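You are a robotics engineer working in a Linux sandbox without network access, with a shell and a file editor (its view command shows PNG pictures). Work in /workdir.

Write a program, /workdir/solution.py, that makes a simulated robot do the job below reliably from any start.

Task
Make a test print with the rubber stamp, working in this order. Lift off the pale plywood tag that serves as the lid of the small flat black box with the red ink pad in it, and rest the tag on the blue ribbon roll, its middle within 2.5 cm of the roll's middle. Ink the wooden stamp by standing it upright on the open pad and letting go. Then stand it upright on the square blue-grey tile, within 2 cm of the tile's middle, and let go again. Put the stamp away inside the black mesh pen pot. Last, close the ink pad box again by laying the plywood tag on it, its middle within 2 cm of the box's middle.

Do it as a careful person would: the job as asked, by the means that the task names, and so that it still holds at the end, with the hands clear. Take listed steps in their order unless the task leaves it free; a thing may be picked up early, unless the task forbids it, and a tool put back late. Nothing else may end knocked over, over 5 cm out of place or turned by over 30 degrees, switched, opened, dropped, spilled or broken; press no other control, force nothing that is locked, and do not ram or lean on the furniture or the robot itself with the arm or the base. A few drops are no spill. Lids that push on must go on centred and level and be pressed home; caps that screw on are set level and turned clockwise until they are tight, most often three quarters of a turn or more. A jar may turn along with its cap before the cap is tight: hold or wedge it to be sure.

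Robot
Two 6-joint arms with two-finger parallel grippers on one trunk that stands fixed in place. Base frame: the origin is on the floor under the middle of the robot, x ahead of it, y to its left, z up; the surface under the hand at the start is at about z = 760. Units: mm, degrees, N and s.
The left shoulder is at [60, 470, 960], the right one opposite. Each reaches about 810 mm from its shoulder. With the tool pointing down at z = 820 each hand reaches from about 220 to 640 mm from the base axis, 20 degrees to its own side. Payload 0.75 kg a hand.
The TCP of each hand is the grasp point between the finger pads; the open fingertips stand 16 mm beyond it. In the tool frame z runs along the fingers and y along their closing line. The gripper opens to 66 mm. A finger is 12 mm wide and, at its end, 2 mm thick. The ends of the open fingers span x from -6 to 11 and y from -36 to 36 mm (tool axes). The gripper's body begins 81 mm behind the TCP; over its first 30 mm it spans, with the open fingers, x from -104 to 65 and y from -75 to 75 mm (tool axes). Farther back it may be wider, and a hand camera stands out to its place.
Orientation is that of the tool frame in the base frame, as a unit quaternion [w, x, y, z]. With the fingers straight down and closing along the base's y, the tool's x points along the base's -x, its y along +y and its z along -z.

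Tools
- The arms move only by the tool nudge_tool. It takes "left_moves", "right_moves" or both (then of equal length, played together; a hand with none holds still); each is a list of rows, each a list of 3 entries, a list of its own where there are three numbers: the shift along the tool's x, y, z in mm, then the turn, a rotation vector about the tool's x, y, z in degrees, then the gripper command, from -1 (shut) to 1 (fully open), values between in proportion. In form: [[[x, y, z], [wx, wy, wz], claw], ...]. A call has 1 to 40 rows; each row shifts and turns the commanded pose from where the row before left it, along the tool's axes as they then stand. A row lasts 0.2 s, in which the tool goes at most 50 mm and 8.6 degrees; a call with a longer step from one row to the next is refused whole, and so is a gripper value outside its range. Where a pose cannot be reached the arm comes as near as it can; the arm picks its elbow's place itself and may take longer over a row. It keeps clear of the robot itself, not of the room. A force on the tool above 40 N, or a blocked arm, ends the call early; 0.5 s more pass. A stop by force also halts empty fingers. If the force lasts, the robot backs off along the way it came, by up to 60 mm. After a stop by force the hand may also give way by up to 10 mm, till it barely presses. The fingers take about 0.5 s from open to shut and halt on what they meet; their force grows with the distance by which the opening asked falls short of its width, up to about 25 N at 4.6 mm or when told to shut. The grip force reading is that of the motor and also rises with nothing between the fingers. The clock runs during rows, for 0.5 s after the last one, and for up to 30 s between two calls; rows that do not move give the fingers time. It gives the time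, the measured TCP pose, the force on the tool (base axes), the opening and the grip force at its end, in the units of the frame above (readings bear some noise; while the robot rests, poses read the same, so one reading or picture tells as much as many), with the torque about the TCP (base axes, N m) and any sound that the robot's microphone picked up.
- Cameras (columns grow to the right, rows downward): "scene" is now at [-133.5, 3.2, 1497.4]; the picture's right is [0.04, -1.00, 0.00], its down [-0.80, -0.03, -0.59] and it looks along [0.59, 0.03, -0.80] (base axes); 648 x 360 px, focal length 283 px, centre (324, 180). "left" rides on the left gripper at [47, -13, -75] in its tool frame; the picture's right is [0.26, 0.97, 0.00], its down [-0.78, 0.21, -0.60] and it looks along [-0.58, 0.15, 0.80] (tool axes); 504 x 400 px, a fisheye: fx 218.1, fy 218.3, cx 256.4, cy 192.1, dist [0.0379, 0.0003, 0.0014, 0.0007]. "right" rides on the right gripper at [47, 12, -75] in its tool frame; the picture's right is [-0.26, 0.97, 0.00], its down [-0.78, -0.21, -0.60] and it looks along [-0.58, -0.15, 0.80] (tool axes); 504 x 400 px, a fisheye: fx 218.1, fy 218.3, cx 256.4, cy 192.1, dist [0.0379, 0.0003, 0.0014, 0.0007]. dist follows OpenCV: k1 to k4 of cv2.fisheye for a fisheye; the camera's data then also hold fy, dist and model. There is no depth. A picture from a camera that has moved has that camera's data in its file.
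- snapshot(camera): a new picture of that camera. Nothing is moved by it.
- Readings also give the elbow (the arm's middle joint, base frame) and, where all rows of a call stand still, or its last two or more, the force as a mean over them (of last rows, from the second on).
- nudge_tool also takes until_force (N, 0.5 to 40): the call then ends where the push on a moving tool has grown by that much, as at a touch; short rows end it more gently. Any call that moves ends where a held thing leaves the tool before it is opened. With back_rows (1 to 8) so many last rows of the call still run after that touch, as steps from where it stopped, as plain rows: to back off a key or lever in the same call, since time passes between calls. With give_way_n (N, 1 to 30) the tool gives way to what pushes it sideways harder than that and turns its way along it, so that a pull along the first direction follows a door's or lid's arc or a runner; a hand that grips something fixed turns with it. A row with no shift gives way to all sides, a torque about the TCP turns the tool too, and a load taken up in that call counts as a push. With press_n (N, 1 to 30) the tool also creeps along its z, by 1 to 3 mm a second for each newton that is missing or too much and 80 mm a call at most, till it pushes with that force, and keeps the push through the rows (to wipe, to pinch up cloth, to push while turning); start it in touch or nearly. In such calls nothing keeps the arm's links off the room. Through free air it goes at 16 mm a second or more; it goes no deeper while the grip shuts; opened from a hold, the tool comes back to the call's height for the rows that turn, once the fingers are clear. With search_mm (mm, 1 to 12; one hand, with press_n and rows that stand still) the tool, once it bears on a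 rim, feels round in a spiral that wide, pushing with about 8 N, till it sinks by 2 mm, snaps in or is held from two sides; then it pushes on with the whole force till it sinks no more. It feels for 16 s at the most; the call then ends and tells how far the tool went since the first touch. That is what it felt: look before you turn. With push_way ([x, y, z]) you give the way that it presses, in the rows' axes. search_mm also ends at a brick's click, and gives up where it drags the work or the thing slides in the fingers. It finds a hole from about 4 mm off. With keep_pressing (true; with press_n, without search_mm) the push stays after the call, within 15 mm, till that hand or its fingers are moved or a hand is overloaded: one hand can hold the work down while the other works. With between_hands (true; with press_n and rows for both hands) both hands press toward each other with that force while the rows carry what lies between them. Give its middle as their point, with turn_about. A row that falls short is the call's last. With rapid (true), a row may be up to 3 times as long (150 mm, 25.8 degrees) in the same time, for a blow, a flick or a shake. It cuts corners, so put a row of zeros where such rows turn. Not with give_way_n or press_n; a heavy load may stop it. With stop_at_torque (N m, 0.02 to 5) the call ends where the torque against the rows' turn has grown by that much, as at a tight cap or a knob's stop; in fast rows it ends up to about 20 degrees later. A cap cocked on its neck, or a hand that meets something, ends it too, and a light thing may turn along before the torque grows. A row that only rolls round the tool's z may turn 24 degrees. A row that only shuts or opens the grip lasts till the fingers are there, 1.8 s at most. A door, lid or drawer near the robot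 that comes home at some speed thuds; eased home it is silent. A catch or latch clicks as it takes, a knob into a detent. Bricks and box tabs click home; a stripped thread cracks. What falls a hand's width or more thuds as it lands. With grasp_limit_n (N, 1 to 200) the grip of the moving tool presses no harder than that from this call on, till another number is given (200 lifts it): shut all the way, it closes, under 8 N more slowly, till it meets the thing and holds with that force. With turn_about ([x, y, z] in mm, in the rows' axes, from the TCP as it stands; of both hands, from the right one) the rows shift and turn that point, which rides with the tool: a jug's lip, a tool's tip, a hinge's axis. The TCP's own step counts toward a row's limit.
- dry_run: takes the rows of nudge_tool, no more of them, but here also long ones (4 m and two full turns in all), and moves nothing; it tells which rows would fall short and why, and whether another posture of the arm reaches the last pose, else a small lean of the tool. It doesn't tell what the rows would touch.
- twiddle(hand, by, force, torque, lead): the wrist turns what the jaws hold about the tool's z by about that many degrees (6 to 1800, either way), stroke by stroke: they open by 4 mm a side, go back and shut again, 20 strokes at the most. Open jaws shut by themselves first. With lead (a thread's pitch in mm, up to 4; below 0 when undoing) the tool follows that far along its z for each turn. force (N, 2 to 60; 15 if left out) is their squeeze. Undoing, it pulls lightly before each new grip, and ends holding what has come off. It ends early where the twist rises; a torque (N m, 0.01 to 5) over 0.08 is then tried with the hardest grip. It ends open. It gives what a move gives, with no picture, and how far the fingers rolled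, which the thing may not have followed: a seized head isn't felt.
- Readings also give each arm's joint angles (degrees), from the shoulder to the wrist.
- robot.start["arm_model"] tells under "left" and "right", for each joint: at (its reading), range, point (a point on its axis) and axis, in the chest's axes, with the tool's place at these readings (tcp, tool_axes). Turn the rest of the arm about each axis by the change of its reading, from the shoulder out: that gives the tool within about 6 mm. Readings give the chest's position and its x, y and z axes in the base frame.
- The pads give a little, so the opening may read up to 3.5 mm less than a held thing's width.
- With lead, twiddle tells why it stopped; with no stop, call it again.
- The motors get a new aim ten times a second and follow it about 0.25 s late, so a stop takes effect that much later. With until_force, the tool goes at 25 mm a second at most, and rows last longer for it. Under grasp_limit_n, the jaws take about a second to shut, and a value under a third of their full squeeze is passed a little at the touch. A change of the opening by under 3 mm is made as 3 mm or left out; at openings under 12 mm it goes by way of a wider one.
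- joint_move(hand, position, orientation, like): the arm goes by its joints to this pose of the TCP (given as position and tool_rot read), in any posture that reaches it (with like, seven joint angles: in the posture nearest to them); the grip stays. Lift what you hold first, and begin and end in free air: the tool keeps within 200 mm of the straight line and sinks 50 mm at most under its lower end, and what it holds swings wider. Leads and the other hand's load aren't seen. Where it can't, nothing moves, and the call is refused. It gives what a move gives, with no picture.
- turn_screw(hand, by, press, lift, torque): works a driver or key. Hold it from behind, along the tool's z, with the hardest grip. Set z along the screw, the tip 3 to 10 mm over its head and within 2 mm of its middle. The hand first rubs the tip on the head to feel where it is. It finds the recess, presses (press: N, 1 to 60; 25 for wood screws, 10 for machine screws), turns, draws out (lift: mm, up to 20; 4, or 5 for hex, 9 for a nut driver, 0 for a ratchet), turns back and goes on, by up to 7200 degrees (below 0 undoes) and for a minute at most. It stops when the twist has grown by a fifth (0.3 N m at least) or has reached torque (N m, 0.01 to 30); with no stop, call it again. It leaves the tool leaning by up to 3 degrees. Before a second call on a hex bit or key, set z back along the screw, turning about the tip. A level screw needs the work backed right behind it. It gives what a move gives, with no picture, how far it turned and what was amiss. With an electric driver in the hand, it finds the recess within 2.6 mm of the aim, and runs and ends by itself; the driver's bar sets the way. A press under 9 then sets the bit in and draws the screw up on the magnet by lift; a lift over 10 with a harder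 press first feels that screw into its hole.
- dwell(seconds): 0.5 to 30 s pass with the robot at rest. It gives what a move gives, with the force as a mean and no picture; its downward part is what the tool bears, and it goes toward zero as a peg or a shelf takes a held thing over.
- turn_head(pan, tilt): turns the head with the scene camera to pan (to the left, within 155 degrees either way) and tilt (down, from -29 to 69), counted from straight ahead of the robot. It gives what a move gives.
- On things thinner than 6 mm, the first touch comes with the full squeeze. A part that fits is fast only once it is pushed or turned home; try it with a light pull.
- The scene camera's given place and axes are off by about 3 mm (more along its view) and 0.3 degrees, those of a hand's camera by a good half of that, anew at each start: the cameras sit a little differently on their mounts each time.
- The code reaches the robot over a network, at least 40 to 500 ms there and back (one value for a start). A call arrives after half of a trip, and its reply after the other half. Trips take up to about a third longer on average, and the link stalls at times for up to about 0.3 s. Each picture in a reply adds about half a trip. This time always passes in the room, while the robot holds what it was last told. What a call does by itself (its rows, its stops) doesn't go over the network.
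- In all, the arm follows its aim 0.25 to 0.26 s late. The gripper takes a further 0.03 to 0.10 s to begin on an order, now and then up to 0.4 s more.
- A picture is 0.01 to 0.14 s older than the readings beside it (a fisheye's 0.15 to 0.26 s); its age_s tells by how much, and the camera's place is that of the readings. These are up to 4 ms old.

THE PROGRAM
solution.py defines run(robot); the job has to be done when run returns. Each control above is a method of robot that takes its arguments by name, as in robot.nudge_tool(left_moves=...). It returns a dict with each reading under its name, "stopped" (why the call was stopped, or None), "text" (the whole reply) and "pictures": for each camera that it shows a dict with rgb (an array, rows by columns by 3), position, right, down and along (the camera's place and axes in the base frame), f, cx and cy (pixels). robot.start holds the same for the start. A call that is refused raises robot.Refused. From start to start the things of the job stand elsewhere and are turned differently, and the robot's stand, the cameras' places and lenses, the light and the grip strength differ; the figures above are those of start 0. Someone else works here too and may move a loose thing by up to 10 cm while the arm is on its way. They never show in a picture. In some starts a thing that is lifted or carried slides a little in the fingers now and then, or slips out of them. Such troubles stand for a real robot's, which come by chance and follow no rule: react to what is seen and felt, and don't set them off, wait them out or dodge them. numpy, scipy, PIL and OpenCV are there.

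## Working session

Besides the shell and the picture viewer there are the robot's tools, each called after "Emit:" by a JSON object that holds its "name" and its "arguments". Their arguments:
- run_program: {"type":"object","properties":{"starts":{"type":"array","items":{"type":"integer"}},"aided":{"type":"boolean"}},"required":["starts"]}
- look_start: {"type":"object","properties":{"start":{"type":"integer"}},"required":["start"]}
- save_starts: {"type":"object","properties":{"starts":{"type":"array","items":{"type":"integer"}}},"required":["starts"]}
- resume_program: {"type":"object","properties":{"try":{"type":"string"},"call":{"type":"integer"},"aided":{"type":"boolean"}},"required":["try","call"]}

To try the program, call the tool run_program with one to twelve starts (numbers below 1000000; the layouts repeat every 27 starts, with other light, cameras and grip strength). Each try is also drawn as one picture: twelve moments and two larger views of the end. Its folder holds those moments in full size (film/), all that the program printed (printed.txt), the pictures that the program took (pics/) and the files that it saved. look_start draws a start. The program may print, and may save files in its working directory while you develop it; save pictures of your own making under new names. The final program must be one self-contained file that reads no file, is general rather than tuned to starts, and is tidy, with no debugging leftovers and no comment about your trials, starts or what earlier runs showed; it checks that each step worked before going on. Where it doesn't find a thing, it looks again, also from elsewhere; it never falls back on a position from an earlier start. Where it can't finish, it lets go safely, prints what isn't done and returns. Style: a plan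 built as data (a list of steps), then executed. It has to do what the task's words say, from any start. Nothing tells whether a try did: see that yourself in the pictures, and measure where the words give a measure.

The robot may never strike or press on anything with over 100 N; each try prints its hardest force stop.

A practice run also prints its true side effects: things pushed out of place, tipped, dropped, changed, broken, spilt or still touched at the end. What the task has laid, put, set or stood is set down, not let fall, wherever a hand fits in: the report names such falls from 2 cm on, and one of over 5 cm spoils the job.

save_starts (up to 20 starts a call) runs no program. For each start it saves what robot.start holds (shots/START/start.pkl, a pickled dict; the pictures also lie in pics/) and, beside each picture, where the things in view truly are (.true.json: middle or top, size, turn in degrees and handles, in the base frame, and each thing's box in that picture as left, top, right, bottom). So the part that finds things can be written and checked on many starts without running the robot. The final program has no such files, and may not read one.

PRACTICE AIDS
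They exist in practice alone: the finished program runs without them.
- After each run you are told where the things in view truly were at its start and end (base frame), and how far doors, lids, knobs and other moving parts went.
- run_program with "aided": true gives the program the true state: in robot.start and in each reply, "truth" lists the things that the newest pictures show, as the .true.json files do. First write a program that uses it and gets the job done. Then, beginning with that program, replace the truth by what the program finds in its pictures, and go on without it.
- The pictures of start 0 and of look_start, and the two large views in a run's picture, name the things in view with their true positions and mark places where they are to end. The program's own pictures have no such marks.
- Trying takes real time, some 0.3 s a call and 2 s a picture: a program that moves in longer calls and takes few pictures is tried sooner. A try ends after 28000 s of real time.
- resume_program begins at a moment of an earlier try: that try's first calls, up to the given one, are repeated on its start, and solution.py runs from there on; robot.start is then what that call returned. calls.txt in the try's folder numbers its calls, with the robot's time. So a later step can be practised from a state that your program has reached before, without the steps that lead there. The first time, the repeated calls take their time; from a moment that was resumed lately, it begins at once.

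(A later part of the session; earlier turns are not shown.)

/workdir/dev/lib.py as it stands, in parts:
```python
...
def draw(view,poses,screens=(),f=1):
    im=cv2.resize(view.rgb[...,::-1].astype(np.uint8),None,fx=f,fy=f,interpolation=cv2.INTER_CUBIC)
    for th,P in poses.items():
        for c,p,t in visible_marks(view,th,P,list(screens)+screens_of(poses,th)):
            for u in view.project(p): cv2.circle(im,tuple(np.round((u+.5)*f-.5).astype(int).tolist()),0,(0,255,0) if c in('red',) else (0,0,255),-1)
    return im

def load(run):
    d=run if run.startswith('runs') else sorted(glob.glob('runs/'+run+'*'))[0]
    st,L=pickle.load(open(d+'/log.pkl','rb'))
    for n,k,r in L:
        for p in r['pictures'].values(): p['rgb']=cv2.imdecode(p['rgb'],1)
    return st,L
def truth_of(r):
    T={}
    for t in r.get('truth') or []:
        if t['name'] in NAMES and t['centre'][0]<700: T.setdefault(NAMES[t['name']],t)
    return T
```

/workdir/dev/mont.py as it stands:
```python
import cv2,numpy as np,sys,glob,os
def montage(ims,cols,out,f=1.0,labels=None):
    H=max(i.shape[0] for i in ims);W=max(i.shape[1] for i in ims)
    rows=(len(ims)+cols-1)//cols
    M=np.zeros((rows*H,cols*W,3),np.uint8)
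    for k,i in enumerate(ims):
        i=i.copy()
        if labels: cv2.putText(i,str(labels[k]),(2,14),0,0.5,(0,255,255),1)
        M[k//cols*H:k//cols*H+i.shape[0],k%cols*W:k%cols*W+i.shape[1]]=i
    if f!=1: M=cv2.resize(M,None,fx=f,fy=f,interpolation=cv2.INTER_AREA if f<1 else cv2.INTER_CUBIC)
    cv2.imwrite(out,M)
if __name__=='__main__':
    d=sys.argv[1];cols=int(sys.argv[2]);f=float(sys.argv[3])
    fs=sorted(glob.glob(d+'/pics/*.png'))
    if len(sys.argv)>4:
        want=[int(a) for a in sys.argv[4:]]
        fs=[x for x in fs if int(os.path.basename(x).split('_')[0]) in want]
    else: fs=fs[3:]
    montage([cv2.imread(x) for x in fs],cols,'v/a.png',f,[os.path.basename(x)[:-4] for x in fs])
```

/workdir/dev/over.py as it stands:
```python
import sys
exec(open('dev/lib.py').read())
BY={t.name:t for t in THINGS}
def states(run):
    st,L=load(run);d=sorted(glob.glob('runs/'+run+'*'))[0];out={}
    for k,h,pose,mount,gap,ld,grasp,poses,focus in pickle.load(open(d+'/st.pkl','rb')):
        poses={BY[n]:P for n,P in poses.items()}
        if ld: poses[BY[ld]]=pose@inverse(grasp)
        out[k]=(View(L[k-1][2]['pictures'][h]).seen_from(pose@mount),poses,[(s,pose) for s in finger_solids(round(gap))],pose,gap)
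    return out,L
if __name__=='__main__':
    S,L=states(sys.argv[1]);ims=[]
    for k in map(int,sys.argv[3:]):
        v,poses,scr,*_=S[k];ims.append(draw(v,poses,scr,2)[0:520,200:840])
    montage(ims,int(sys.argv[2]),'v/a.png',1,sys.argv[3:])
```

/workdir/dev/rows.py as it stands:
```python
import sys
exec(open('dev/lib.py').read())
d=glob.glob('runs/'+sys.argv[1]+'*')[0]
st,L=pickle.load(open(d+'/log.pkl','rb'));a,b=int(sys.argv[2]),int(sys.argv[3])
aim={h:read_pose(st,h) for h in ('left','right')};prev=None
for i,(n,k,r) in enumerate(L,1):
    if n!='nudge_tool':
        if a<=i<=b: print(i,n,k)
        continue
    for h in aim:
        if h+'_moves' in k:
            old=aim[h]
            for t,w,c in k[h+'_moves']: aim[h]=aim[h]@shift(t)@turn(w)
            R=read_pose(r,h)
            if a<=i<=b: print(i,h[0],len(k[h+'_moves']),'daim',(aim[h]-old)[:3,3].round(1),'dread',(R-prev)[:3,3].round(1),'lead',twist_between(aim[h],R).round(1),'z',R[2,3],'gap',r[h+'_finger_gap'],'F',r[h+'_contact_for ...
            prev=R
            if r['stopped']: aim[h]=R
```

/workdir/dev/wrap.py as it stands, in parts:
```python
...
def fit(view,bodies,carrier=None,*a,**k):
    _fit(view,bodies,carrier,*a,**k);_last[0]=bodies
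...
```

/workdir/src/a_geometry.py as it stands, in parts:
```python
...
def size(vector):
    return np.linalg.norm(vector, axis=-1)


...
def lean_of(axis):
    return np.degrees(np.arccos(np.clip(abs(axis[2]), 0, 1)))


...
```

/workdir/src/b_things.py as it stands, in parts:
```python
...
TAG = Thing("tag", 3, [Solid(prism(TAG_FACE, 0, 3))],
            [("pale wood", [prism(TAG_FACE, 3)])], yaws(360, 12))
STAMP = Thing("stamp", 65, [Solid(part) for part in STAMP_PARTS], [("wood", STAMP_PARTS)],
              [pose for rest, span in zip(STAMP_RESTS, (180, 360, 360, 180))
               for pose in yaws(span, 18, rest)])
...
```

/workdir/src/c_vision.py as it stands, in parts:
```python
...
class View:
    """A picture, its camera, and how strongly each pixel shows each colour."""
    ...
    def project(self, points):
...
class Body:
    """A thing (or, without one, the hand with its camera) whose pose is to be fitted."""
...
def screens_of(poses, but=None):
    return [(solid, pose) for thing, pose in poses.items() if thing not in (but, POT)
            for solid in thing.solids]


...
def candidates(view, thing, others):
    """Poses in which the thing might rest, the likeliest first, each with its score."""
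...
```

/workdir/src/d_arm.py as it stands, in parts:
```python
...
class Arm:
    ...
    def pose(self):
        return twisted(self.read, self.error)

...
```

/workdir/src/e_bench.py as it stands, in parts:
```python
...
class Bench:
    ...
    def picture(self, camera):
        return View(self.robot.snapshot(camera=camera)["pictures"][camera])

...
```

Emit:
{"name": "run_program", "arguments": {"starts": [4,9,13,21,22,26], "aided": true}}

```text
start 4: the program ran to its end; ended at 302 s after 200 calls; force stops 0; side effects: none; picture: runs/009_start4/film.png
truly, at the start (base frame, mm): plywood gift tag middle [430.0, 0.0, 776.0], turned 0.0 degrees; ribbon roll middle [269.0, 128.0, 772.0], turned -149.0 degrees; rubber stamp middle [274.0, -156.0, 792.0], turned -90.0 degrees; ink pad middle [430.0, 0.0, 767.0], turned 0.0 degrees; drip tile middle [411.0, -110.0, 763.0], turned 109.0 degrees; pen pot middle [453.0, 97.0, 809.0], turned -27.0 degrees; ribbon end middle [259.0, 102.0, 773.0], its own corners [[244.0, 113.0, 760.0], [277.0, 96.0, 760.0], [277.0, 96.0, 785.0], [244.0, 113.0, 785.0]], 18% lying open
truly, at the end (base frame, mm): plywood gift tag middle [427.0, 12.0, 776.0], turned -2.0 degrees; ribbon roll middle [275.0, 133.0, 772.0], turned -148.0 degrees; rubber stamp middle [453.0, 103.0, 796.0], turned 162.0 degrees; ink pad middle [426.0, 16.0, 767.0], turned -1.0 degrees; drip tile middle [416.0, -113.0, 763.0], turned 108.0 degrees; pen pot middle [453.0, 98.0, 809.0], turned -28.0 degrees; flower heart middle [526.0, 429.0, 766.0], turned -7.0 degrees; sponge middle [545.0, -330.0, 776.0]; flower heart middle [566.0, 398.0, 766.0], turned 0.0 degrees; ribbon end middle [265.0, 106.0, 773.0], its own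 corners [[250.0, 117.0, 760.0], [283.0, 101.0, 760.0], [283.0, 101.0, 785.0], [250.0, 117.0, 785.0]], 17% lying open; glued petal middle [636.0, 585.0, 967.0], its own corners [[633.0, 577.0, 959.0], [639.0, 577.0, 979.0], [638.0, 593.0, 979.0], [633.0, 593.0, 959.0]], 38% lying open; glue gun plug middle [570.0, -650.0, 803.0], turned -90.0 degrees; hot glue stick middle [658.0, -345.0, 767.0], turned 0.0 degrees; hot glue stick middle [672.0, -345.0, 767.0], turned 0.0 degrees
Done: lift the tag off the box and rest it on the ribbon roll
Done: ink the stamp by standing it on the pad
Setback: the stamp doesn't come to bear where it should
Done: stand the stamp on the tile
Done: put the stamp into the pen pot
Done: close the box with the tag

start 9: the program ran to its end; ended at 267 s after 184 calls; force stops 0; side effects: none; picture: runs/009_start9/film.png
truly, at the start (base frame, mm): plywood gift tag middle [430.0, 50.0, 776.0], turned 0.0 degrees; ribbon roll middle [295.0, 114.0, 772.0], turned -79.0 degrees; rubber stamp middle [327.0, -77.0, 792.0], turned -90.0 degrees; ink pad middle [430.0, 50.0, 767.0], turned 0.0 degrees; drip tile middle [499.0, -64.0, 763.0], turned -36.0 degrees; pen pot middle [438.0, 308.0, 809.0], turned 45.0 degrees; ribbon end middle [316.0, 96.0, 773.0], its own corners [[301.0, 85.0, 760.0], [328.0, 110.0, 760.0], [328.0, 111.0, 785.0], [301.0, 85.0, 785.0]], 15% lying open; ribbon offcut middle [576.0, -199.0, 761.0], its own corners [[560.0, -189.0, 762.0], [565.0, -208.0, 762.0], [590.0, -203.0, 761.0], [588.0, -195.0, 761.0]], 100% lying open; sponge middle [545.0, -280.0, 776.0]; flower heart middle [526.0, 479.0, 766.0], turned -7.0 degrees; flower heart middle [566.0, 448.0, 766.0], turned 0.0 degrees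; ribbon flower middle [618.0, 244.0, 775.0], turned -90.0 degrees; lamp head middle [762.0, 337.0, 1133.0], turned to 0.0 degrees (shut 0.0, open 55.0); ribbon petal middle [675.0, 161.0, 762.0], its own corners [[674.0, 173.0, 761.0], [667.0, 155.0, 762.0], [679.0, 153.0, 761.0], [684.0, 166.0, 761.0]], 100% lying open; glued petal middle [695.0, 246.0, 773.0], its own corners [[683.0, 228.0, 767.0], [710.0, 255.0, 773.0], [692.0, 251.0, 780.0], [681.0, 238.0, 776.0]], 81% lying open
truly, at the end (base frame, mm): plywood gift tag middle [434.0, 46.0, 776.0], turned -2.0 degrees; ribbon roll middle [295.0, 114.0, 772.0], turned -79.0 degrees; rubber stamp middle [435.0, 306.0, 796.0], turned 35.0 degrees; ink pad middle [432.0, 46.0, 767.0], turned -2.0 degrees; drip tile middle [500.0, -64.0, 763.0], turned -36.0 degrees; pen pot middle [437.0, 308.0, 809.0], turned 47.0 degrees; flower heart middle [526.0, 479.0, 766.0], turned -7.0 degrees; sponge middle [545.0, -280.0, 776.0]; flower heart middle [566.0, 448.0, 766.0], turned 0.0 degrees; ribbon end middle [316.0, 96.0, 773.0], its own corners [[301.0, 85.0, 760.0], [328.0, 110.0, 760.0], [328.0, 110.0, 785.0], [301.0, 85.0, 785.0]], 17% lying open; glued petal middle [636.0, 635.0, 967.0], its own corners [[633.0, 627.0, 959.0], [639.0, 627.0, 979.0], [638.0, 643.0, 979.0], [633.0, 643.0, 959.0]], 38% lying open; hot glue stick middle [658.0, -295.0, 767.0], turned 0.0 degrees; ribbon flower middle [618.0, 244.0, 775.0], turned -90.0 degrees; hot glue stick middle [672.0, -295.0, 767.0], turned 0.0 degrees
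truly, parts that move: lamp head turns from 0 (shut) to 55 (open) degrees: 0 at the start, 0 to 0 on the way, 0 at the end
Done: lift the tag off the box and rest it on the ribbon roll
Done: ink the stamp by standing it on the pad
Done: stand the stamp on the tile
Done: put the stamp into the pen pot
Done: close the box with the tag

start 13: the program ran to its end; ended at 110 s after 69 calls; force stops 0; side effects: none; picture: runs/009_start13/film.png
truly, at the start (base frame, mm): plywood gift tag middle [430.0, 50.0, 776.0], turned 0.0 degrees; ribbon roll middle [307.0, 105.0, 772.0], turned -57.0 degrees; rubber stamp middle [378.0, -145.0, 792.0], turned -90.0 degrees; ink pad middle [430.0, 50.0, 767.0], turned 0.0 degrees; drip tile middle [506.0, -103.0, 763.0], turned -120.0 degrees; pen pot middle [440.0, 281.0, 809.0], turned -135.0 degrees; ribbon end middle [333.0, 96.0, 773.0], its own corners [[323.0, 80.0, 760.0], [339.0, 114.0, 760.0], [339.0, 114.0, 785.0], [323.0, 80.0, 785.0]], 16% lying open; sponge middle [545.0, -280.0, 776.0]; ribbon offcut middle [576.0, -198.0, 761.0], its own corners [[560.0, -188.0, 762.0], [566.0, -208.0, 762.0], [590.0, -203.0, 761.0], [588.0, -195.0, 761.0]], 100% lying open; flower heart middle [526.0, 479.0, 766.0], turned -7.0 degrees; ribbon flower middle [618.0, 244.0, 775.0], turned -90.0 degrees; lamp head middle [762.0, 337.0, 1133.0], turned to 0.0 degrees (shut 0.0, open 55.0); flower heart middle [566.0, 448.0, 766.0], turned 0.0 degrees
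truly, at the end (base frame, mm): plywood gift tag middle [306.0, 105.0, 787.0], turned -9.0 degrees; ribbon roll middle [307.0, 105.0, 772.0], turned -57.0 degrees; rubber stamp middle [433.0, 56.0, 807.0], turned -2.0 degrees; ink pad middle [430.0, 54.0, 767.0], turned -2.0 degrees; drip tile middle [506.0, -103.0, 763.0], turned -120.0 degrees; pen pot middle [440.0, 281.0, 809.0], turned -135.0 degrees; flower heart middle [526.0, 479.0, 766.0], turned -7.0 degrees; sponge middle [545.0, -280.0, 776.0]; flower heart middle [566.0, 448.0, 766.0], turned 0.0 degrees; ribbon end middle [334.0, 96.0, 773.0], its own corners [[323.0, 80.0, 760.0], [340.0, 113.0, 760.0], [340.0, 113.0, 785.0], [323.0, 80.0, 785.0]], 17% lying open; glued petal middle [636.0, 635.0, 967.0], its own corners [[633.0, 627.0, 959.0], [639.0, 627.0, 979.0], [638.0, 643.0, 979.0], [633.0, 643.0, 959.0]], 38% lying open; glued petal middle [645.0, 631.0, 956.0], its own corners [[637.0, 624.0, 950.0], [652.0, 622.0, 965.0], [654.0, 638.0, 966.0], [640.0, 640.0, 950.0]], 78% lying open; hot glue stick middle [658.0, -295.0, 767.0], turned 0.0 degrees; hot glue stick middle [672.0, -295.0, 767.0], turned 0.0 degrees; ribbon flower middle [618.0, 244.0, 775.0], turned -90.0 degrees
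truly, parts that move: lamp head turns from 0 (shut) to 55 (open) degrees: 0 at the start, 0 to 0 on the way, 0 at the end
Done: lift the tag off the box and rest it on the ribbon roll
Setback: no hand can take the stamp to the ink pad box
Setback: no hand can take the stamp to the ink pad box
Setback: no hand can take the stamp to the ink pad box
Setback: no hand can take the stamp to the ink pad box
Setback: no hand can take the stamp to the ink pad box
Setback: no hand can take the stamp to the ink pad box
Setback: no hand can take the stamp to the ink pad box
Not done: ink the stamp by standing it on the pad; stand the stamp on the tile; put the stamp into the pen pot; close the box with the tag

start 21: the program ran to its end; ended at 336 s after 181 calls; force stops 0; side effects: none; picture: runs/009_start21/film.png
truly, at the start (base frame, mm): plywood gift tag middle [430.0, 50.0, 776.0], turned 0.0 degrees; ribbon roll middle [279.0, 50.0, 772.0], turned -21.0 degrees; rubber stamp middle [364.0, -124.0, 792.0], turned -90.0 degrees; ink pad middle [430.0, 50.0, 767.0], turned 0.0 degrees; drip tile middle [558.0, 0.0, 763.0], turned -101.0 degrees; pen pot middle [359.0, 270.0, 809.0], turned 145.0 degrees; ribbon end middle [306.0, 58.0, 773.0], its own corners [[306.0, 40.0, 760.0], [300.0, 76.0, 760.0], [299.0, 76.0, 785.0], [306.0, 40.0, 785.0]], 16% lying open; ribbon offcut middle [576.0, -199.0, 761.0], its own corners [[560.0, -189.0, 762.0], [565.0, -208.0, 762.0], [590.0, -203.0, 761.0], [588.0, -195.0, 761.0]], 100% lying open; sponge middle [545.0, -280.0, 776.0]; flower heart middle [526.0, 479.0, 766.0], turned -7.0 degrees; flower heart middle [566.0, 448.0, 766.0], turned 0.0 degrees; lamp head middle [762.0, 337.0, 1133.0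], turned to 0.0 degrees (shut 0.0, open 55.0); ribbon flower middle [618.0, 244.0, 775.0], turned -90.0 degrees
truly, at the end (base frame, mm): plywood gift tag middle [425.0, 54.0, 776.0], turned -2.0 degrees; ribbon roll middle [279.0, 53.0, 772.0], turned -22.0 degrees; rubber stamp middle [353.0, 274.0, 796.0], turned -3.0 degrees; ink pad middle [424.0, 56.0, 767.0], turned -3.0 degrees; drip tile middle [556.0, 3.0, 763.0], turned -101.0 degrees; pen pot middle [357.0, 273.0, 809.0], turned 145.0 degrees; flower heart middle [526.0, 479.0, 766.0], turned -7.0 degrees; sponge middle [545.0, -280.0, 776.0]; flower heart middle [566.0, 448.0, 766.0], turned 0.0 degrees; ribbon end middle [306.0, 61.0, 773.0], its own corners [[306.0, 43.0, 760.0], [301.0, 79.0, 760.0], [300.0, 79.0, 785.0], [306.0, 43.0, 785.0]], 18% lying open; finished flower middle [621.0, 635.0, 868.0], turned -90.0 degrees; hot glue stick middle [658.0, -295.0, 767.0], turned 0.0 degrees; ribbon flower middle [618.0, 244.0, 775.0], turned -90.0 degrees
truly, parts that move: lamp head turns from 0 (shut) to 55 (open) degrees: 0 at the start, 0 to 0 on the way, 0 at the end
Done: lift the tag off the box and rest it on the ribbon roll
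Done: ink the stamp by standing it on the pad
Done: stand the stamp on the tile
Done: put the stamp into the pen pot
Done: close the box with the tag

start 22: the program ran to its end; ended at 362 s after 201 calls; force stops 0; side effects: none; picture: runs/009_start22/film.png
truly, at the start (base frame, mm): plywood gift tag middle [430.0, -50.0, 776.0], turned 0.0 degrees; ribbon roll middle [259.0, -30.0, 772.0], turned -26.0 degrees; rubber stamp middle [345.0, -117.0, 792.0], turned -90.0 degrees; ink pad middle [430.0, -50.0, 767.0], turned 0.0 degrees; drip tile middle [355.0, -252.0, 763.0], turned -103.0 degrees; pen pot middle [415.0, 78.0, 809.0], turned -49.0 degrees; ribbon end middle [286.0, -24.0, 773.0], its own corners [[285.0, -43.0, 760.0], [282.0, -6.0, 760.0], [282.0, -6.0, 785.0], [285.0, -43.0, 785.0]], 18% lying open; ribbon offcut middle [576.0, -298.0, 761.0], its own corners [[560.0, -288.0, 762.0], [566.0, -308.0, 762.0], [590.0, -303.0, 761.0], [588.0, -295.0, 761.0]], 100% lying open; sponge middle [545.0, -380.0, 776.0]
truly, at the end (base frame, mm): plywood gift tag middle [428.0, -61.0, 776.0], turned 2.0 degrees; ribbon roll middle [259.0, -33.0, 772.0], turned -25.0 degrees; rubber stamp middle [411.0, 79.0, 796.0], turned 134.0 degrees; ink pad middle [427.0, -62.0, 767.0], turned 1.0 degrees; drip tile middle [356.0, -256.0, 763.0], turned -103.0 degrees; pen pot middle [414.0, 79.0, 809.0], turned -50.0 degrees; glued petal middle [589.0, 538.0, 954.0], its own corners [[596.0, 546.0, 949.0], [581.0, 548.0, 963.0], [579.0, 531.0, 962.0], [595.0, 529.0, 949.0]], 82% lying open; glued petal middle [601.0, 511.0, 954.0], its own corners [[598.0, 521.0, 948.0], [589.0, 509.0, 963.0], [603.0, 499.0, 963.0], [612.0,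 513.0, 950.0]], 84% lying open; flower heart middle [526.0, 379.0, 766.0], turned -7.0 degrees; glued petal middle [597.0, 535.0, 965.0], its own corners [[600.0, 543.0, 958.0], [593.0, 543.0, 977.0], [593.0, 527.0, 977.0], [600.0, 527.0, 958.0]], 44% lying open; sponge middle [545.0, -380.0, 776.0]; glued petal middle [605.0, 561.0, 954.0], its own corners [[615.0, 558.0, 949.0], [608.0, 573.0, 962.0], [593.0, 566.0, 962.0], [600.0, 551.0, 949.0]], 83% lying open; glued petal middle [616.0, 555.0, 966.0], its own corners [[624.0, 552.0, 959.0], [623.0, 558.0, 979.0], [607.0, 558.0, 978.0], [608.0, 551.0, 958.0]], 39% lying open; flower heart middle [566.0, 348.0, 766.0], turned 0.0 degrees; glued petal middle [636.0, 535.0, 967.0], its own corners [[633.0, 527.0, 959.0], [639.0, 527.0, 979.0], [638.0, 543.0, 979.0], [633.0, 543.0, 959.0]], 38% lying open; ribbon offcut middle [576.0, -298.0, 761.0], its own corners [[560.0, -288.0, 762.0], [566.0, -308.0, 762.0], [590.0, -303.0, 761.0], [588.0, -295.0, 761.0]], 100% lying open
truly, parts that move: lamp head turns from 0 (shut) to 55 (open) degrees: 0 at the start, 0 to 0 on the way, 0 at the end
Done: lift the tag off the box and rest it on the ribbon roll
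Done: ink the stamp by standing it on the pad
Setback: the stamp doesn't come to bear where it should
Done: stand the stamp on the tile
Done: put the stamp into the pen pot
Done: close the box with the tag

start 26: the program ran to its end; ended at 317 s after 196 calls; force stops 0; side effects: none; picture: runs/009_start26/film.png
truly, at the start (base frame, mm): plywood gift tag middle [430.0, 50.0, 776.0], turned 0.0 degrees; ribbon roll middle [299.0, 70.0, 772.0], turned 23.0 degrees; rubber stamp middle [278.0, -62.0, 792.0], turned -90.0 degrees; ink pad middle [430.0, 50.0, 767.0], turned 0.0 degrees; drip tile middle [419.0, -71.0, 763.0], turned -67.0 degrees; pen pot middle [407.0, 165.0, 809.0], turned -12.0 degrees; ribbon end middle [312.0, 94.0, 773.0], its own corners [[326.0, 81.0, 760.0], [296.0, 103.0, 760.0], [296.0, 103.0, 785.0], [326.0, 81.0, 785.0]], 17% lying open; sponge middle [545.0, -280.0, 776.0]; ribbon offcut middle [576.0, -198.0, 761.0], its own corners [[560.0, -188.0, 762.0], [566.0, -208.0, 762.0], [590.0, -203.0, 761.0], [588.0, -195.0, 761.0]], 100% lying open
truly, at the end (base frame, mm): plywood gift tag middle [428.0, 60.0, 776.0], turned -6.0 degrees; ribbon roll middle [299.0, 72.0, 772.0], turned 22.0 degrees; rubber stamp middle [406.0, 171.0, 796.0], turned 16.0 degrees; ink pad middle [426.0, 64.0, 767.0], turned -6.0 degrees; drip tile middle [420.0, -72.0, 763.0], turned -68.0 degrees; pen pot middle [404.0, 167.0, 809.0], turned -12.0 degrees; flower heart middle [526.0, 479.0, 766.0], turned -7.0 degrees; sponge middle [545.0, -280.0, 776.0]; flower heart middle [566.0, 448.0, 766.0], turned 0.0 degrees; ribbon end middle [312.0, 96.0, 773.0], its own corners [[325.0, 83.0, 760.0], [296.0, 105.0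, 760.0], [296.0, 104.0, 785.0], [325.0, 83.0, 785.0]], 19% lying open; finished flower middle [621.0, 635.0, 868.0], turned -90.0 degrees; hot glue stick middle [658.0, -295.0, 767.0], turned 0.0 degrees; ribbon flower middle [618.0, 244.0, 775.0], turned -90.0 degrees; hot glue stick middle [672.0, -295.0, 767.0], turned 0.0 degrees
Setback: the left arm was stopped: stopped in row 6 (left hand): the held thing left the tool; the commanded pose is now the measured one
Done: lift the tag off the box and rest it on the ribbon roll
Done: ink the stamp by standing it on the pad
Done: stand the stamp on the tile
Done: put the stamp into the pen pot
Done: close the box with the tag
```

```bash
cd /workdir; tail -22 runs/009_start13/dbg.txt | cut -c1-220; echo; grep -B9 -A3 -m1 "STOPPED" runs/009_start26/dbg.txt | cut -c1-220; echo; for s in 4 22; do awk '/PLAN.*tile/{c++} c==1' runs/009_start$s/dbg.txt | cut -c1-200; echo; done
```

```text
[36]  look right stamp ribb:0/0 tile:113/117 stam:13/148 tag:0/0 ink :95/228 err [-10.9   3.4   1.2   3.5  -0.7  -3.4] [ 378.9 -147.8  760. ] y90 l0
[38]   lower [ 1.1  2.5 13.9  0.5 -0.4 -0.1] lead [-0.1  1.   7. ]
[39]  look right stamp ribb:0/0 tile:125/126 stam:123/171 tag:0/0 ink :82/168 err [-9.   1.8  1.9  3.6 -0.7 -3.4] [ 378.  -148.2  760. ] y90 l0
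[43]   lower [ 0.   0.5 -0.1  0.6 -0.4 -0.3] lead [2.5 3.1 8.2]
[44]  look right stamp ribb:0/0 tile:54/60 stam:131/181 tag:0/0 ink :35/128 err [-5.1  1.2  0.9  4.4 -0.  -4.7] [ 381.3 -147.7  760. ] y88 l0
[45]   grip 0 21.9 [ 379.2 -150.5  816. ]
[48]  load stam:87/172 gap 21.9 grasp [ 0.2  0.1 55.1] z [ -3.2 -26.8 -50.5]
[48]  look right ink pad box ribb:39/39 tile:0/0 tag:175/177 ink :210/280 err [-2.5  2.4  6.   2.5  0.2 -5.1] [430.7  53.  760. ] y-2 l0
[49]   lower [-0.8 -3.3 11.3 -1.5  1.3  0.3] lead [ -0.8  -3.3 -23.7]
[50]  load stam:103/170 gap 21.9 grasp [ 0.4 -0.2 54.1] z [ -4.1 -27.6 -50. ]
[50]  look right ink pad box ribb:46/48 tile:0/0 tag:165/177 ink :154/248 err [-0.8  3.1  5.3  1.9  0.6 -5.3] [430.4  53.7 760. ] y-2 l0
[57]   lower [ 1.5  3.6 -0.8  0.4 -0.6 -0. ] lead [ 1.7  2.8 11.6]
[58]   grip 37.0 36.9 [429.7  55.2 824.8]
[60]  look right stamp ribb:46/48 tile:0/0 tag:166/177 ink :220/296 stam:123/174 err [-1.1  3.1  5.8  1.9  0.7 -5.2] [433.4  56.2 775. ] y178 l1
[62] survey ribb? [309.3 105.2 760. ] y-4 l0 | tile [ 518.3 -104.6  760. ] y60 l0 | pen  [447.3 282.2 760. ] y1 l0 | tag [309.3 103.7 785. ] y-10 l1 | ink  [432.4  52.  760. ] y-2 l0 | stam [423.5  55.8 803.5] y-180 l71
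[63] survey ribb? [309.3 105.2 760. ] y-4 l0 | tile [ 517.6 -105.1  760. ] y60 l0 | pen  [447.4 282.1 760. ] y1 l0 | tag [309.5 103.7 785. ] y-10 l1 | ink  [432.3  52.1 760. ] y-2 l0 | stam [423.5  55.8 803.5] y-180 l71
[64] survey ribb? [309.3 105.2 760. ] y-4 l0 | tile [ 518.  -105.1  760. ] y60 l0 | pen  [447.2 282.1 760. ] y1 l0 | tag [309.5 103.6 785. ] y-10 l1 | ink  [432.5  52.2 760. ] y-2 l0 | stam [423.4  55.8 803.5] y180 l71
[65] survey ribb? [309.3 105.2 760. ] y-4 l0 | tile [ 517.9 -105.1  760. ] y60 l0 | pen  [446.8 281.8 760. ] y1 l0 | tag [309.5 103.7 785. ] y-10 l1 | ink  [432.4  52.2 760. ] y-2 l0 | stam [423.4  56.  803.5] y180 l71
[66] survey ribb? [309.3 105.2 760. ] y-4 l0 | tile [ 518.2 -104.7  760. ] y60 l0 | pen  [446.6 282.  760. ] y0 l0 | tag [309.5 103.7 785. ] y-10 l1 | ink  [432.6  52.2 760. ] y-2 l0 | stam [423.6  56.  803.5] y180 l71
[67] survey ribb? [309.3 105.2 760. ] y-4 l0 | tile [ 518.3 -104.7  760. ] y60 l0 | pen  [446.8 281.6 760. ] y0 l0 | tag [309.4 103.7 785. ] y-10 l1 | ink  [432.4  52.1 760. ] y-2 l0 | stam [423.5  56.  803.5] y180 l71
[68] survey ribb? [309.3 105.2 760. ] y-4 l0 | tile [ 518.1 -104.5  760. ] y60 l0 | pen  [446.9 282.1 760. ] y0 l0 | tag [309.4 103.7 785. ] y-10 l1 | ink  [432.6  52.1 760. ] y-2 l0 | stam [423.4  56.  803.5] y180 l71
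[69] survey ribb? [309.3 105.2 760. ] y-4 l0 | tile [ 509.6 -104.1  760. ] y60 l0 | pen  [446.9 282.1 760. ] y0 l0 | tag [309.6 103.6 785. ] y-10 l1 | ink  [432.3  52.2 760. ] y-2 l0 | stam [423.4  55.8 803.5] y180 l71

[4] calib fing:98/148 [ 45.5  13.7 -74.1]
[6] survey ribb [300.7  66.9 760. ] y-0 l0 | tile [419.  -72.1 760. ] y23 l0 | pen  [407.9 162.2 760. ] y-2 l0 | tag [430.2  47.6 775. ] y-0 l0 | ink  [429.   45.6 760. ] y-0 l0 | stam [278.1 -65.3 760. ] y89 l0
[6] PLAN left tag -> ribbon roll cost 0.0 grasp [-19.5   0.   15. ] lean 0 [ 0.  0. 25.] y-15 l0
[8]  look left tag ribb:41/45 tile:43/144 pen :203/289 tag:177/177 ink :91/233 stam:0/0 err [ 2.1  7.8  0.8  0.3  1.  -0.5] [430.4  48.8 775.1] y-0 l0
[11]   lower [ 0.4 -0.5 10.  -0.5 -0.4 -0. ] lead [ 2.3 -1.3  6.8]
[12]  look left tag ribb:27/30 tile:97/98 pen :80/137 tag:175/177 ink :77/186 stam:0/0 err [ 2.8  7.2  0.8 -0.2  1.7 -0.6] [430.1  49.2 775.1] y-0 l0
[16]   lower [ 0.1 -0.   0.2 -0.5 -0.5 -0.1] lead [ 2.9 -1.4  7.2]
[17]  look left tag ribb:5/5 tile:35/35 pen :76/107 tag:166/177 ink :22/124 stam:0/0 err [ 2.3  6.8  0.6 -0.4  1.5 -0.5] [429.7  49.7 775. ] y-0 l0
[18]   grip 0 52.0 [408.1  50.6 789.9]
[19] STOPPED stopped in row 6 (left hand): the held thing left the tool; the commanded pose is now the measured one
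[21] survey ribb [301.4  67.4 760. ] y1 l0 | tile [419.3 -73.5 760. ] y24 l0 | pen  [407.5 162.3 760. ] y-1 l0 | ink  [425.2  48.2 760. ] y-1 l0 | stam [278.3 -65.6 760. ] y89 l0 | tag [423.9  55.8 775. ] y1 l0
[21] PLAN left tag -> ribbon roll cost 0.0 grasp [-19.5   0.   15. ] lean 0 [ 0.  0. 25.] y-15 l0
[23]  look left tag ribb:47/57 tile:176/176 pen :128/225 ink :39/176 stam:0/0 tag:177/177 err [ 2.1  9.   0.1 -0.   1.  -0.6] [424.  57. 775.] y-0 l0

[65] PLAN right stamp -> tile cost 0.6 grasp [ 0.3  1.  58.3] lean 20 [0. 0. 6.] y-30 l0
[67]  look right stamp ribb:37/40 tile:16/16 pen :215/262 ink :257/316 tag:126/136 stam:122/149 err [ 5.   5.   1.4 -2.2 -0.3 -0.6] [436.1   8.2 775. ] y-3 l1
[69]   lower [ 1.3  1.6 13.7  0.2 -0.1 -0.1] lead [ 0.3 -0.2  4.3]
[70]  look right stamp ribb:40/47 tile:0/0 pen :189/257 ink :236/304 tag:120/131 stam:114/151 err [ 4.9  4.1  1.1 -2.1 -0.3 -0.5] [436.    8.4 775. ] y-3 l1
[74]   lower [-0.1  0.1 -0.8  0.2 -0.2 -0.1] lead [1.5 0.6 5.4]
[75]  look right stamp ribb:50/50 tile:11/11 pen :116/192 ink :175/291 tag:44/53 stam:133/175 err [ 5.   4.1  0.3 -2.  -0.  -0.2] [436.1   9.4 775. ] y-3 l1
[76]   grip 0 23.1 [435.    7.6 831.2]
[79]  load stam:128/163 gap 23.1 grasp [-0.7 -1.9 55.5] z [  5.7  20.1 -53.4]
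[79]  look right tile tile:140/140 pen :59/65 ink :47/65 err [ 4.3  3.7  5.4 -2.3  0.3 -0.1] [ 417.4 -106.9  759.9] y19 l0
[82]   lower [-0.4  0.7  5.1  0.6  0.   0.1] lead [-0.4  2.5  6.3]
[83]  load stam:138/165 gap 23.1 grasp [-0.8 -2.2 55.7] z [  5.4  20.3 -53.3]
[83]  look right tile tile:135/140 pen :27/48 ink :38/49 err [ 3.3  3.7  4.1 -2.1 -0.1 -0. ] [ 417.4 -106.5  759.9] y19 l0
[94]   lower [ 4.1  3.8 -9.2  1.3 -0.9  0.1] lead [ 2.5  5.5 15.7]
[96] survey ribb? [275.5 132.8 760. ] y4 l0 | tile [ 419.4 -107.8  759.9] y19 l0 | pen  [461.8  99.9 759.9] y4 l0 | ink  [432.8   5.9 760. ] y-1 l0 | tag [276.3 132.8 785.1] y-13 l2

[63] PLAN right stamp -> tile cost 0.1 grasp [-0.9  3.4 57.5] lean 0 [0. 0. 6.] y-90 l0
[65]  look right stamp ribb:32/32 tile:0/0 pen :209/285 ink :277/334 tag:68/72 stam:115/127 err [-1.3 12.7  2.  -0.4 -3.1 -0.5] [427.2 -49.9 775. ] y1 l1
[68]   lower [-0.4  0.3  4.7  0.1 -0.3  0.1] lead [0.5 0.9 4.4]
[69]  look right stamp ribb:35/37 tile:0/0 pen :262/337 ink :239/301 tag:39/44 stam:101/139 err [-1.8 11.4  1.7 -0.2 -3.1 -0.4] [427.3 -50.4 775.1] y1 l1
[73]   lower [-0.1  0.3 -0.4  0.3 -0.2  0.4] lead [0.3 2.1 4.2]
[74]  look right stamp ribb:28/32 tile:0/0 pen :228/354 ink :189/261 tag:0/2 stam:124/142 err [-2.  10.5  1.   0.  -3.4 -0.5] [427.  -50.4 775.1] y1 l1
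[75]   grip 0 22.6 [424.6 -49.6 831. ]
[78]  load stam:101/115 gap 22.6 grasp [-0.7  2.  55.5] z [  0.5   0.9 -57.3]
[78]  look right tile tile:117/120 ink :72/132 tag:0/0 err [-3.8  6.9  4.1 -0.1 -3.3 -0.3] [ 352.6 -247.9  760. ] y76 l0
[81]   lower [ 0.9  0.8  5.7  0.5 -0.5  0.2] lead [1.6 3.3 5.4]
[82]  load stam:105/115 gap 22.6 grasp [-0.7  1.8 55.7] z [  0.2   1.  -57.3]
[82]  look right tile ribb:0/0 tile:133/141 ink :77/151 tag:0/0 err [-4.1  8.8  4.1 -0.6 -3.1 -0.2] [ 352.7 -246.7  760. ] y76 l0
[90]   lower [ 2.7  1.2 -9.6  0.9 -1.   0.1] lead [3.7 4.5 8.8]
[92] survey ribb? [258.3 -24.4 760. ] y5 l0 | tile [ 354.5 -247.7  760. ] y77 l0 | pen  [414.7  81.1 760. ] y11 l0 | ink  [426.7 -50.2 759.8] y2 l0 | tag [258.2 -27.8 785. ] y18 l1
```

```bash
cd /workdir && cat > dev/moves.py <<'E'
import sys
exec(open('dev/lib.py').read())
for run in sys.argv[1:]:
    st,L=load(run);last={th:t for th,t in truth_of(st).items()};lk={th:0 for th in last};print(run)
    d=sorted(glob.glob('runs/'+run+'*'))[0];dbg=[l for l in open(d+'/dbg.txt') if ' grip ' in l or 'FAIL' in l or 'STOP' in l]
    ev=[(int(l[1:l.index(']')]),l.strip()[:110]) for l in dbg]
    for k,(n,kw,r) in enumerate(L,1):
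        if n!='snapshot': continue
        for th,t in truth_of(r).items():
            if th in last and th not in(STAMP,TAG):
                dd=np.array(t['centre'])-last[th]['centre']
                if size(dd)>1.9: ev.append((k+.5,f'      {th.name} moved {dd} between {lk[th]} and {k}'))
            last[th]=t;lk[th]=k
    for e in sorted(ev): print('  ',e[1])
E
python dev/moves.py 009_start4 009_start26 009_start22; python dev/rows.py 009_start4 84 94;python dev/rows.py 009_start22 83 90; python dev/rows.py 009_start26 13 19; python dev/over.py 009_start26 3 17 23 60
```

```text
009_start4
   [19]   grip 0 48.8 [411.7   3.6 792. ]
         ink pad box moved [-3.  6.  0.] between 18 and 22
   [31]   grip 62.0 62.0 [251.1 140.1 797.2]
         ribbon roll moved [1. 2. 0.] between 22 and 33
   [47]   grip 0 21.8 [ 270.4 -156.2  816.3]
   [61]   grip 37.0 36.6 [436.2   5.3 823.4]
         ink pad box moved [2. 1. 0.] between 53 and 63
   [76]   grip 0 23.1 [435.    7.6 831.2]
         ink pad box moved [-2. -1.  0.] between 75 and 79
         tile moved [2. 0. 0.] between 83 and 96
   [109]   grip 37.0 37.0 [ 420.6 -104.9  806.6]
         tile moved [ 3. -3.  0.] between 102 and 111
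   [125]   grip 0 21.4 [ 418.6 -110.4  819.9]
   [138]   grip 37.0 37.0 [326.7   2.9 804.9]
   [154]   grip 0 23.1 [326.9  -3.  816.6]
   [171]   grip 29.0 27.7 [455.2 103.  839.3]
   [187]   grip 0 48.8 [259.9 140.6 798.6]
         ribbon roll moved [5. 3. 0.] between 186 and 190
   [196]   grip 62.0 61.7 [413.5   8.5 791.4]
         ink pad box moved [-2. 11.  0.] between 190 and 198
009_start26
   [18]   grip 0 52.0 [408.1  50.6 789.9]
   [19] STOPPED stopped in row 6 (left hand): the held thing left the tool; the commanded pose is now the measure
         ink pad box moved [-2.  4.  0.] between 17 and 21
   [33]   grip 0 49.0 [402.5  58.1 789.7]
         ink pad box moved [1. 6. 0.] between 32 and 36
   [45]   grip 62.0 61.8 [276.4  78.2 796.6]
   [61]   grip 0 21.8 [272.7 -65.5 816.8]
   [75]   grip 37.0 36.8 [430.3  59.7 823.9]
   [90]   grip 0 22.4 [429.8  59.3 833.3]
         ink pad box moved [-3.  3.  0.] between 89 and 93
   [104]   grip 37.0 37.3 [422.  -72.4 820.6]
   [119]   grip 0 22.0 [420.8 -70.2 821.2]
   [133]   grip 37.0 36.7 [278.4 -19.8 804.6]
   [149]   grip 0 21.8 [279.2 -32.1 817.2]
   [165]   grip 29.0 29.8 [403.5 165.8 839.8]
         pen pot moved [-3.  2.  0.] between 160 and 167
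   [181]   grip 0 48.8 [281.7  75.6 800.4]
         ribbon roll moved [0. 2. 0.] between 180 and 184
   [192]   grip 62.0 61.8 [408.5  60.  794.5]
         ink pad box moved [-1.  2.  0.] between 184 and 194
009_start22
   [17]   grip 0 49.1 [409.5 -44.6 790.7]
         ink pad box moved [-2. -4.  0.] between 16 and 20
   [28]   grip 62.0 62.1 [233.8 -30.8 798.3]
   [44]   grip 0 22.4 [ 342.4 -108.6  816.1]
   [59]   grip 37.0 37.6 [430.9 -49.5 826.9]
   [75]   grip 0 22.6 [424.6 -49.6 831. ]
   [108]   grip 37.0 36.7 [ 356.4 -244.7  802.4]
         tile moved [ 1. -4.  0.] between 98 and 110
   [124]   grip 0 22.4 [ 355.8 -254.7  822.9]
   [138]   grip 37.0 36.9 [280.2  75.7 807.4]
   [154]   grip 0 23.0 [281.6  75.5 817.8]
   [170]   grip 29.0 27.4 [412.   84.5 839.8]
   [171]   grip 24.4 24.5 [412.   84.4 839.8]
   [186]   grip 0 49.0 [239.7 -32.5 798.4]
         ribbon roll moved [ 0. -3.  0.] between 185 and 189
   [197]   grip 62.0 61.9 [410.1 -49.2 792. ]
         ink pad box moved [-1. -8.  0.] between 189 and 199
84 r 2 daim [ 1.2 -0.6 -7.6] dread [-0.2 -1.5 -9.5] lead [-1.8  1.6  4.4  0.6  0.2  0.2] z 826.5 gap 23.1 F [-1.8, -1.2, 5.3] 
85 r 2 daim [ 0.9  0.5 -4.1] dread [-0.5 -0.5 -5.5] lead [-3.2  0.6  3.   0.3  0.6  0.2] z 821.0 gap 23.1 F [-6.7, -4.6, 4.6] 
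86 r 2 daim [ 0.5  0.3 -3. ] dread [ 1.1  0.8 -0.3] lead [-2.6  1.1  5.7  0.6  0.3  0. ] z 820.7 gap 22.8 F [-5.6, -5.0, 6.1] 
87 r 2 daim [ 0.2  0.1 -3. ] dread [ 1.2  0.6 -0.5] lead [-1.6  1.6  8.2  0.7  0.   0.2] z 820.2 gap 22.4 F [-8.0, -7.0, 9.9] 
88 r 2 daim [-0.1 -0.  -3. ] dread [ 1.2  0.8 -0.8] lead [-0.4  2.4 10.4  1.  -0.2  0. ] z 819.4 gap 22.4 F [-4.8, -4.1, 9.1] 
89 r 2 daim [-0.2 -0.1 -3. ] dread [ 0.4  0.9 -1. ] lead [ 0.2  3.4 12.4  1.  -0.4  0.1] z 818.4 gap 22.1 F [-9.6, -7.5, 12.5] 
90 r 2 daim [-0.1 -0.1 -3. ] dread [ 0.5  1.  -1.5] lead [ 0.8  4.5 13.9  1.2 -0.5  0.1] z 816.9 gap 21.4 F [-5.7, -4.4, 13.2] 
91 r 2 daim [-0.  0. -3.] dread [ 0.5  0.3 -2.7] lead [ 1.3  4.8 14.2  1.1 -0.6  0.3] z 814.2 gap 21.1 F [-4.4, -3.3, 13.3] 
92 r 2 daim [ 0.  0. -3.] dread [ 0.5  0.5 -0.6] lead [ 1.8  5.3 16.6  1.3 -0.9  0.3] z 813.6 gap 20.8 F [-7.0, -5.3, 16.2] 
93 r 2 daim [ 0.  0. -3.] dread [ 0.5  0.  -3.8] lead [ 2.3  5.3 15.8  1.3 -0.9  0.2] z 809.8 gap 20.1 F [-7.3, -4.9, 14.3] 
94 r 2 daim [-0.   0.  -1.5] dread [ 0.2  0.2 -1.6] lead [ 2.5  5.5 15.7  1.3 -0.9  0.1] z 808.2 gap 19.8 F [-3.8, -3.6, 14.0] 
83 r 3 daim [-0.5 -1.6 -9.6] dread [-1.8 -1.8 -9.6] lead [ 0.3  3.1  5.4  0.6 -0.3  0. ] z 828.5 gap 22.6 F [1.6, 2.6, 5.8] 
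84 r 2 daim [ 0.9  0.  -6. ] dread [ 1.6  0.1 -6.6] lead [ 1.1  3.2  4.8  0.6 -0.4  0. ] z 821.9 gap 22.6 F [1.9, 2.6, 5.5] 
85 r 2 daim [-0.1 -0.  -3. ] dread [ 0.1  0.  -2. ] lead [ 1.3  3.2  5.8  0.7 -0.5  0. ] z 819.9 gap 22.6 F [-1.1, 1.4, 8.2] 
86 r 2 daim [-0.1 -0.  -3. ] dread [ 0.6  0.5 -0.1] lead [ 1.9  3.7  8.7  0.9 -0.6 -0. ] z 819.8 gap 22.4 F [0.0, 0.0, 13.9] 
87 r 2 daim [-0.2 -0.1 -3. ] dread [ 0.6  0.2 -2.2] lead [ 2.7  4.   9.5  1.  -0.8 -0.2] z 817.6 gap 22.1 F [-0.2, 0.6, 15.7] 
88 r 2 daim [-0. -0. -3.] dread [ 0.4  0.1 -0.3] lead [ 3.1  4.1 12.2  1.1 -0.9 -0.2] z 817.3 gap 21.9 F [-1.7, -0.1, 21.0] 
89 r 2 daim [ 0. -0. -3.] dread [ 0.1  0.3 -4.6] lead [ 3.2  4.4 10.6  1.1 -0.9 -0.2] z 812.7 gap 20.7 F [-3.4, -1.2, 15.6] 
90 r 2 daim [ 0. -0. -3.] dread [ 0.5  0.1 -4.8] lead [ 3.7  4.5  8.8  0.9 -1.   0.1] z 807.9 gap 19.6 F [2.0, 2.0, 13.6] 
13 l 4 daim [ -1.3   1.4 -19.1] dread [ -0.5   1.1 -18.3] lead [ 3.  -1.6  7.6 -0.5 -0.5 -0.1] z 801.0 gap 58.0 F [2.5, -2.0, 5.3] 
14 l 2 daim [-0.7  0.3 -6.8] dread [-0.9  0.6 -7.1] lead [ 2.8 -1.3  7.2 -0.5 -0.5 -0.1] z 793.9 gap 58.0 F [2.2, -2.6, 6.1] 
15 l 2 daim [ 0.  -0.1 -3. ] dread [ 0.  -0.1 -3.4] lead [ 2.8 -1.3  6.8 -0.4 -0.4 -0.1] z 790.5 gap 58.0 F [0.5, 0.2, 5.8] 
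16 l 2 daim [ 0.  -0.  -1.5] dread [ 0.1 -0.1 -1.1] lead [ 2.9 -1.4  7.2 -0.5 -0.5 -0.1] z 789.4 gap 58.0 F [1.3, -1.2, 5.2] 
17 snapshot {'camera': 'left'}
18 l 6 daim [-0.   0.   6.2] dread [-2.1  1.7 -0.1] lead [0.8 0.3 0.9 0.1 0.2 0. ] z 789.3 gap 52.0 F [-9.9, 14.1, 2.2] 
19 l 6 daim [ 0.8  0.3 45.9] dread [-2.4  3.6 25.5] lead [ -2.4   3.6 -19.5   1.6   1.2   0. ] z 814.8 gap 0.0 F [1.0, -0.7, 0.8] stopped in row 6 (left hand): the held thing left the tool; the commanded pose is now the measured one
```

```bash
cd /workdir && cat > dev/t13.py <<'E'
__name__='x'
exec(open('/workdir/dev/over.py').read())
S,L=states('009_start13')
v=View(L[61][2]['pictures']['scene']);poses=S[60][1]
c=v.project(poses[STAMP][:3,3]).astype(int);crop=lambda a:cv2.resize(a[c[1]-30:c[1]+20,c[0]-30:c[0]+30],None,fx=7,fy=7,interpolation=cv2.INTER_NEAREST)
ims=[crop(v.rgb[...,::-1].astype(np.uint8))]+[crop(cv2.cvtColor((v.colours[k]*255).astype(np.uint8),cv2.COLOR_GRAY2BGR)) for k in ('wood','pale wood','red')]
o={t:p for t,p in poses.items() if t is not STAMP}
for P in [poses[STAMP]]+[p for s,p in candidates(v,STAMP,o)[:4]]:
    b=Body(STAMP,P,(10,10,.01,.01,.01,2));fit(v,[b],screens=screens_of(o),searches=(4,2,2,1.5));print(P[:3,3],lean_of(P[:3,2]),b.matched,b.visible,b.pose[:3,3])
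print([round(s,2) for s,p in candidates(v,STAMP,o)[:6]])
for k in (36,44,50,60):
    w,ps,scr,*_=S[k];ims.append(draw(w,ps,scr,1.4)[20:370,140:560])
montage(ims,4,'v/a.png',1.1)
E
python dev/t13.py; grep -h "load tag" runs/009*/dbg.txt | cut -c1-100
```

```text
[433.4   56.24 774.98] 0.7434603279745141 32 47 [437.46  55.14 774.98]
[420.74  55.42 803.5 ] 71.00000000000001 37 43 [423.45  55.84 803.5 ]
[439.71  56.27 775.  ] 0.0 33 46 [443.63  55.88 775.  ]
[417.71  52.27 840.  ] 0.0 29 49 [422.52  54.68 840.  ]
[437.71  54.27 775.  ] 0.0 30 49 [439.55  54.98 775.  ]
[np.float32(0.64), np.float32(0.6), np.float32(0.55), np.float32(0.53), np.float32(0.51), np.float32(0.5)]
[21]  load tag:146/163 gap 48.9 grasp [-20.5  -0.1  14.5] z [ -0.8   0.6 -57.3]
[21]  load tag:142/164 gap 48.8 grasp [-19.4  -0.6  15.2] z [ -2.4   1.8 -57.2]
[169]  load tag:150/162 gap 48.8 grasp [-19.   -0.1  15.5] z [ -1.1   0.5 -57.3]
[20]  load tag:149/162 gap 49.1 grasp [-20.1  -0.4  15.9] z [ -1.1   1.3 -57.3]
[189]  load tag:151/162 gap 49.0 grasp [-19.6  -0.5  13. ] z [  0.3   1.5 -57.3]
[36]  load tag:149/164 gap 49.0 grasp [-21.4  -0.2  15.1] z [ -0.7   0.6 -57.3]
[184]  load tag:151/164 gap 48.8 grasp [-18.7   0.   15.5] z [ -1.2  -0.9 -57.3]
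[22]  load tag:150/162 gap 48.8 grasp [-23.4  -0.   16.7] z [ 13.1  -0.  -55.8]
[190]  load tag:144/162 gap 48.8 grasp [-20.1   0.3  13.8] z [  8.1  -1.2 -56.7]
[22]  load tag:143/163 gap 48.9 grasp [-20.6  -0.2  14.5] z [ -0.8   0.5 -57.3]
[172]  load tag:154/164 gap 48.9 grasp [-19.6  -0.2  14.7] z [ -1.    0.4 -57.3]
```

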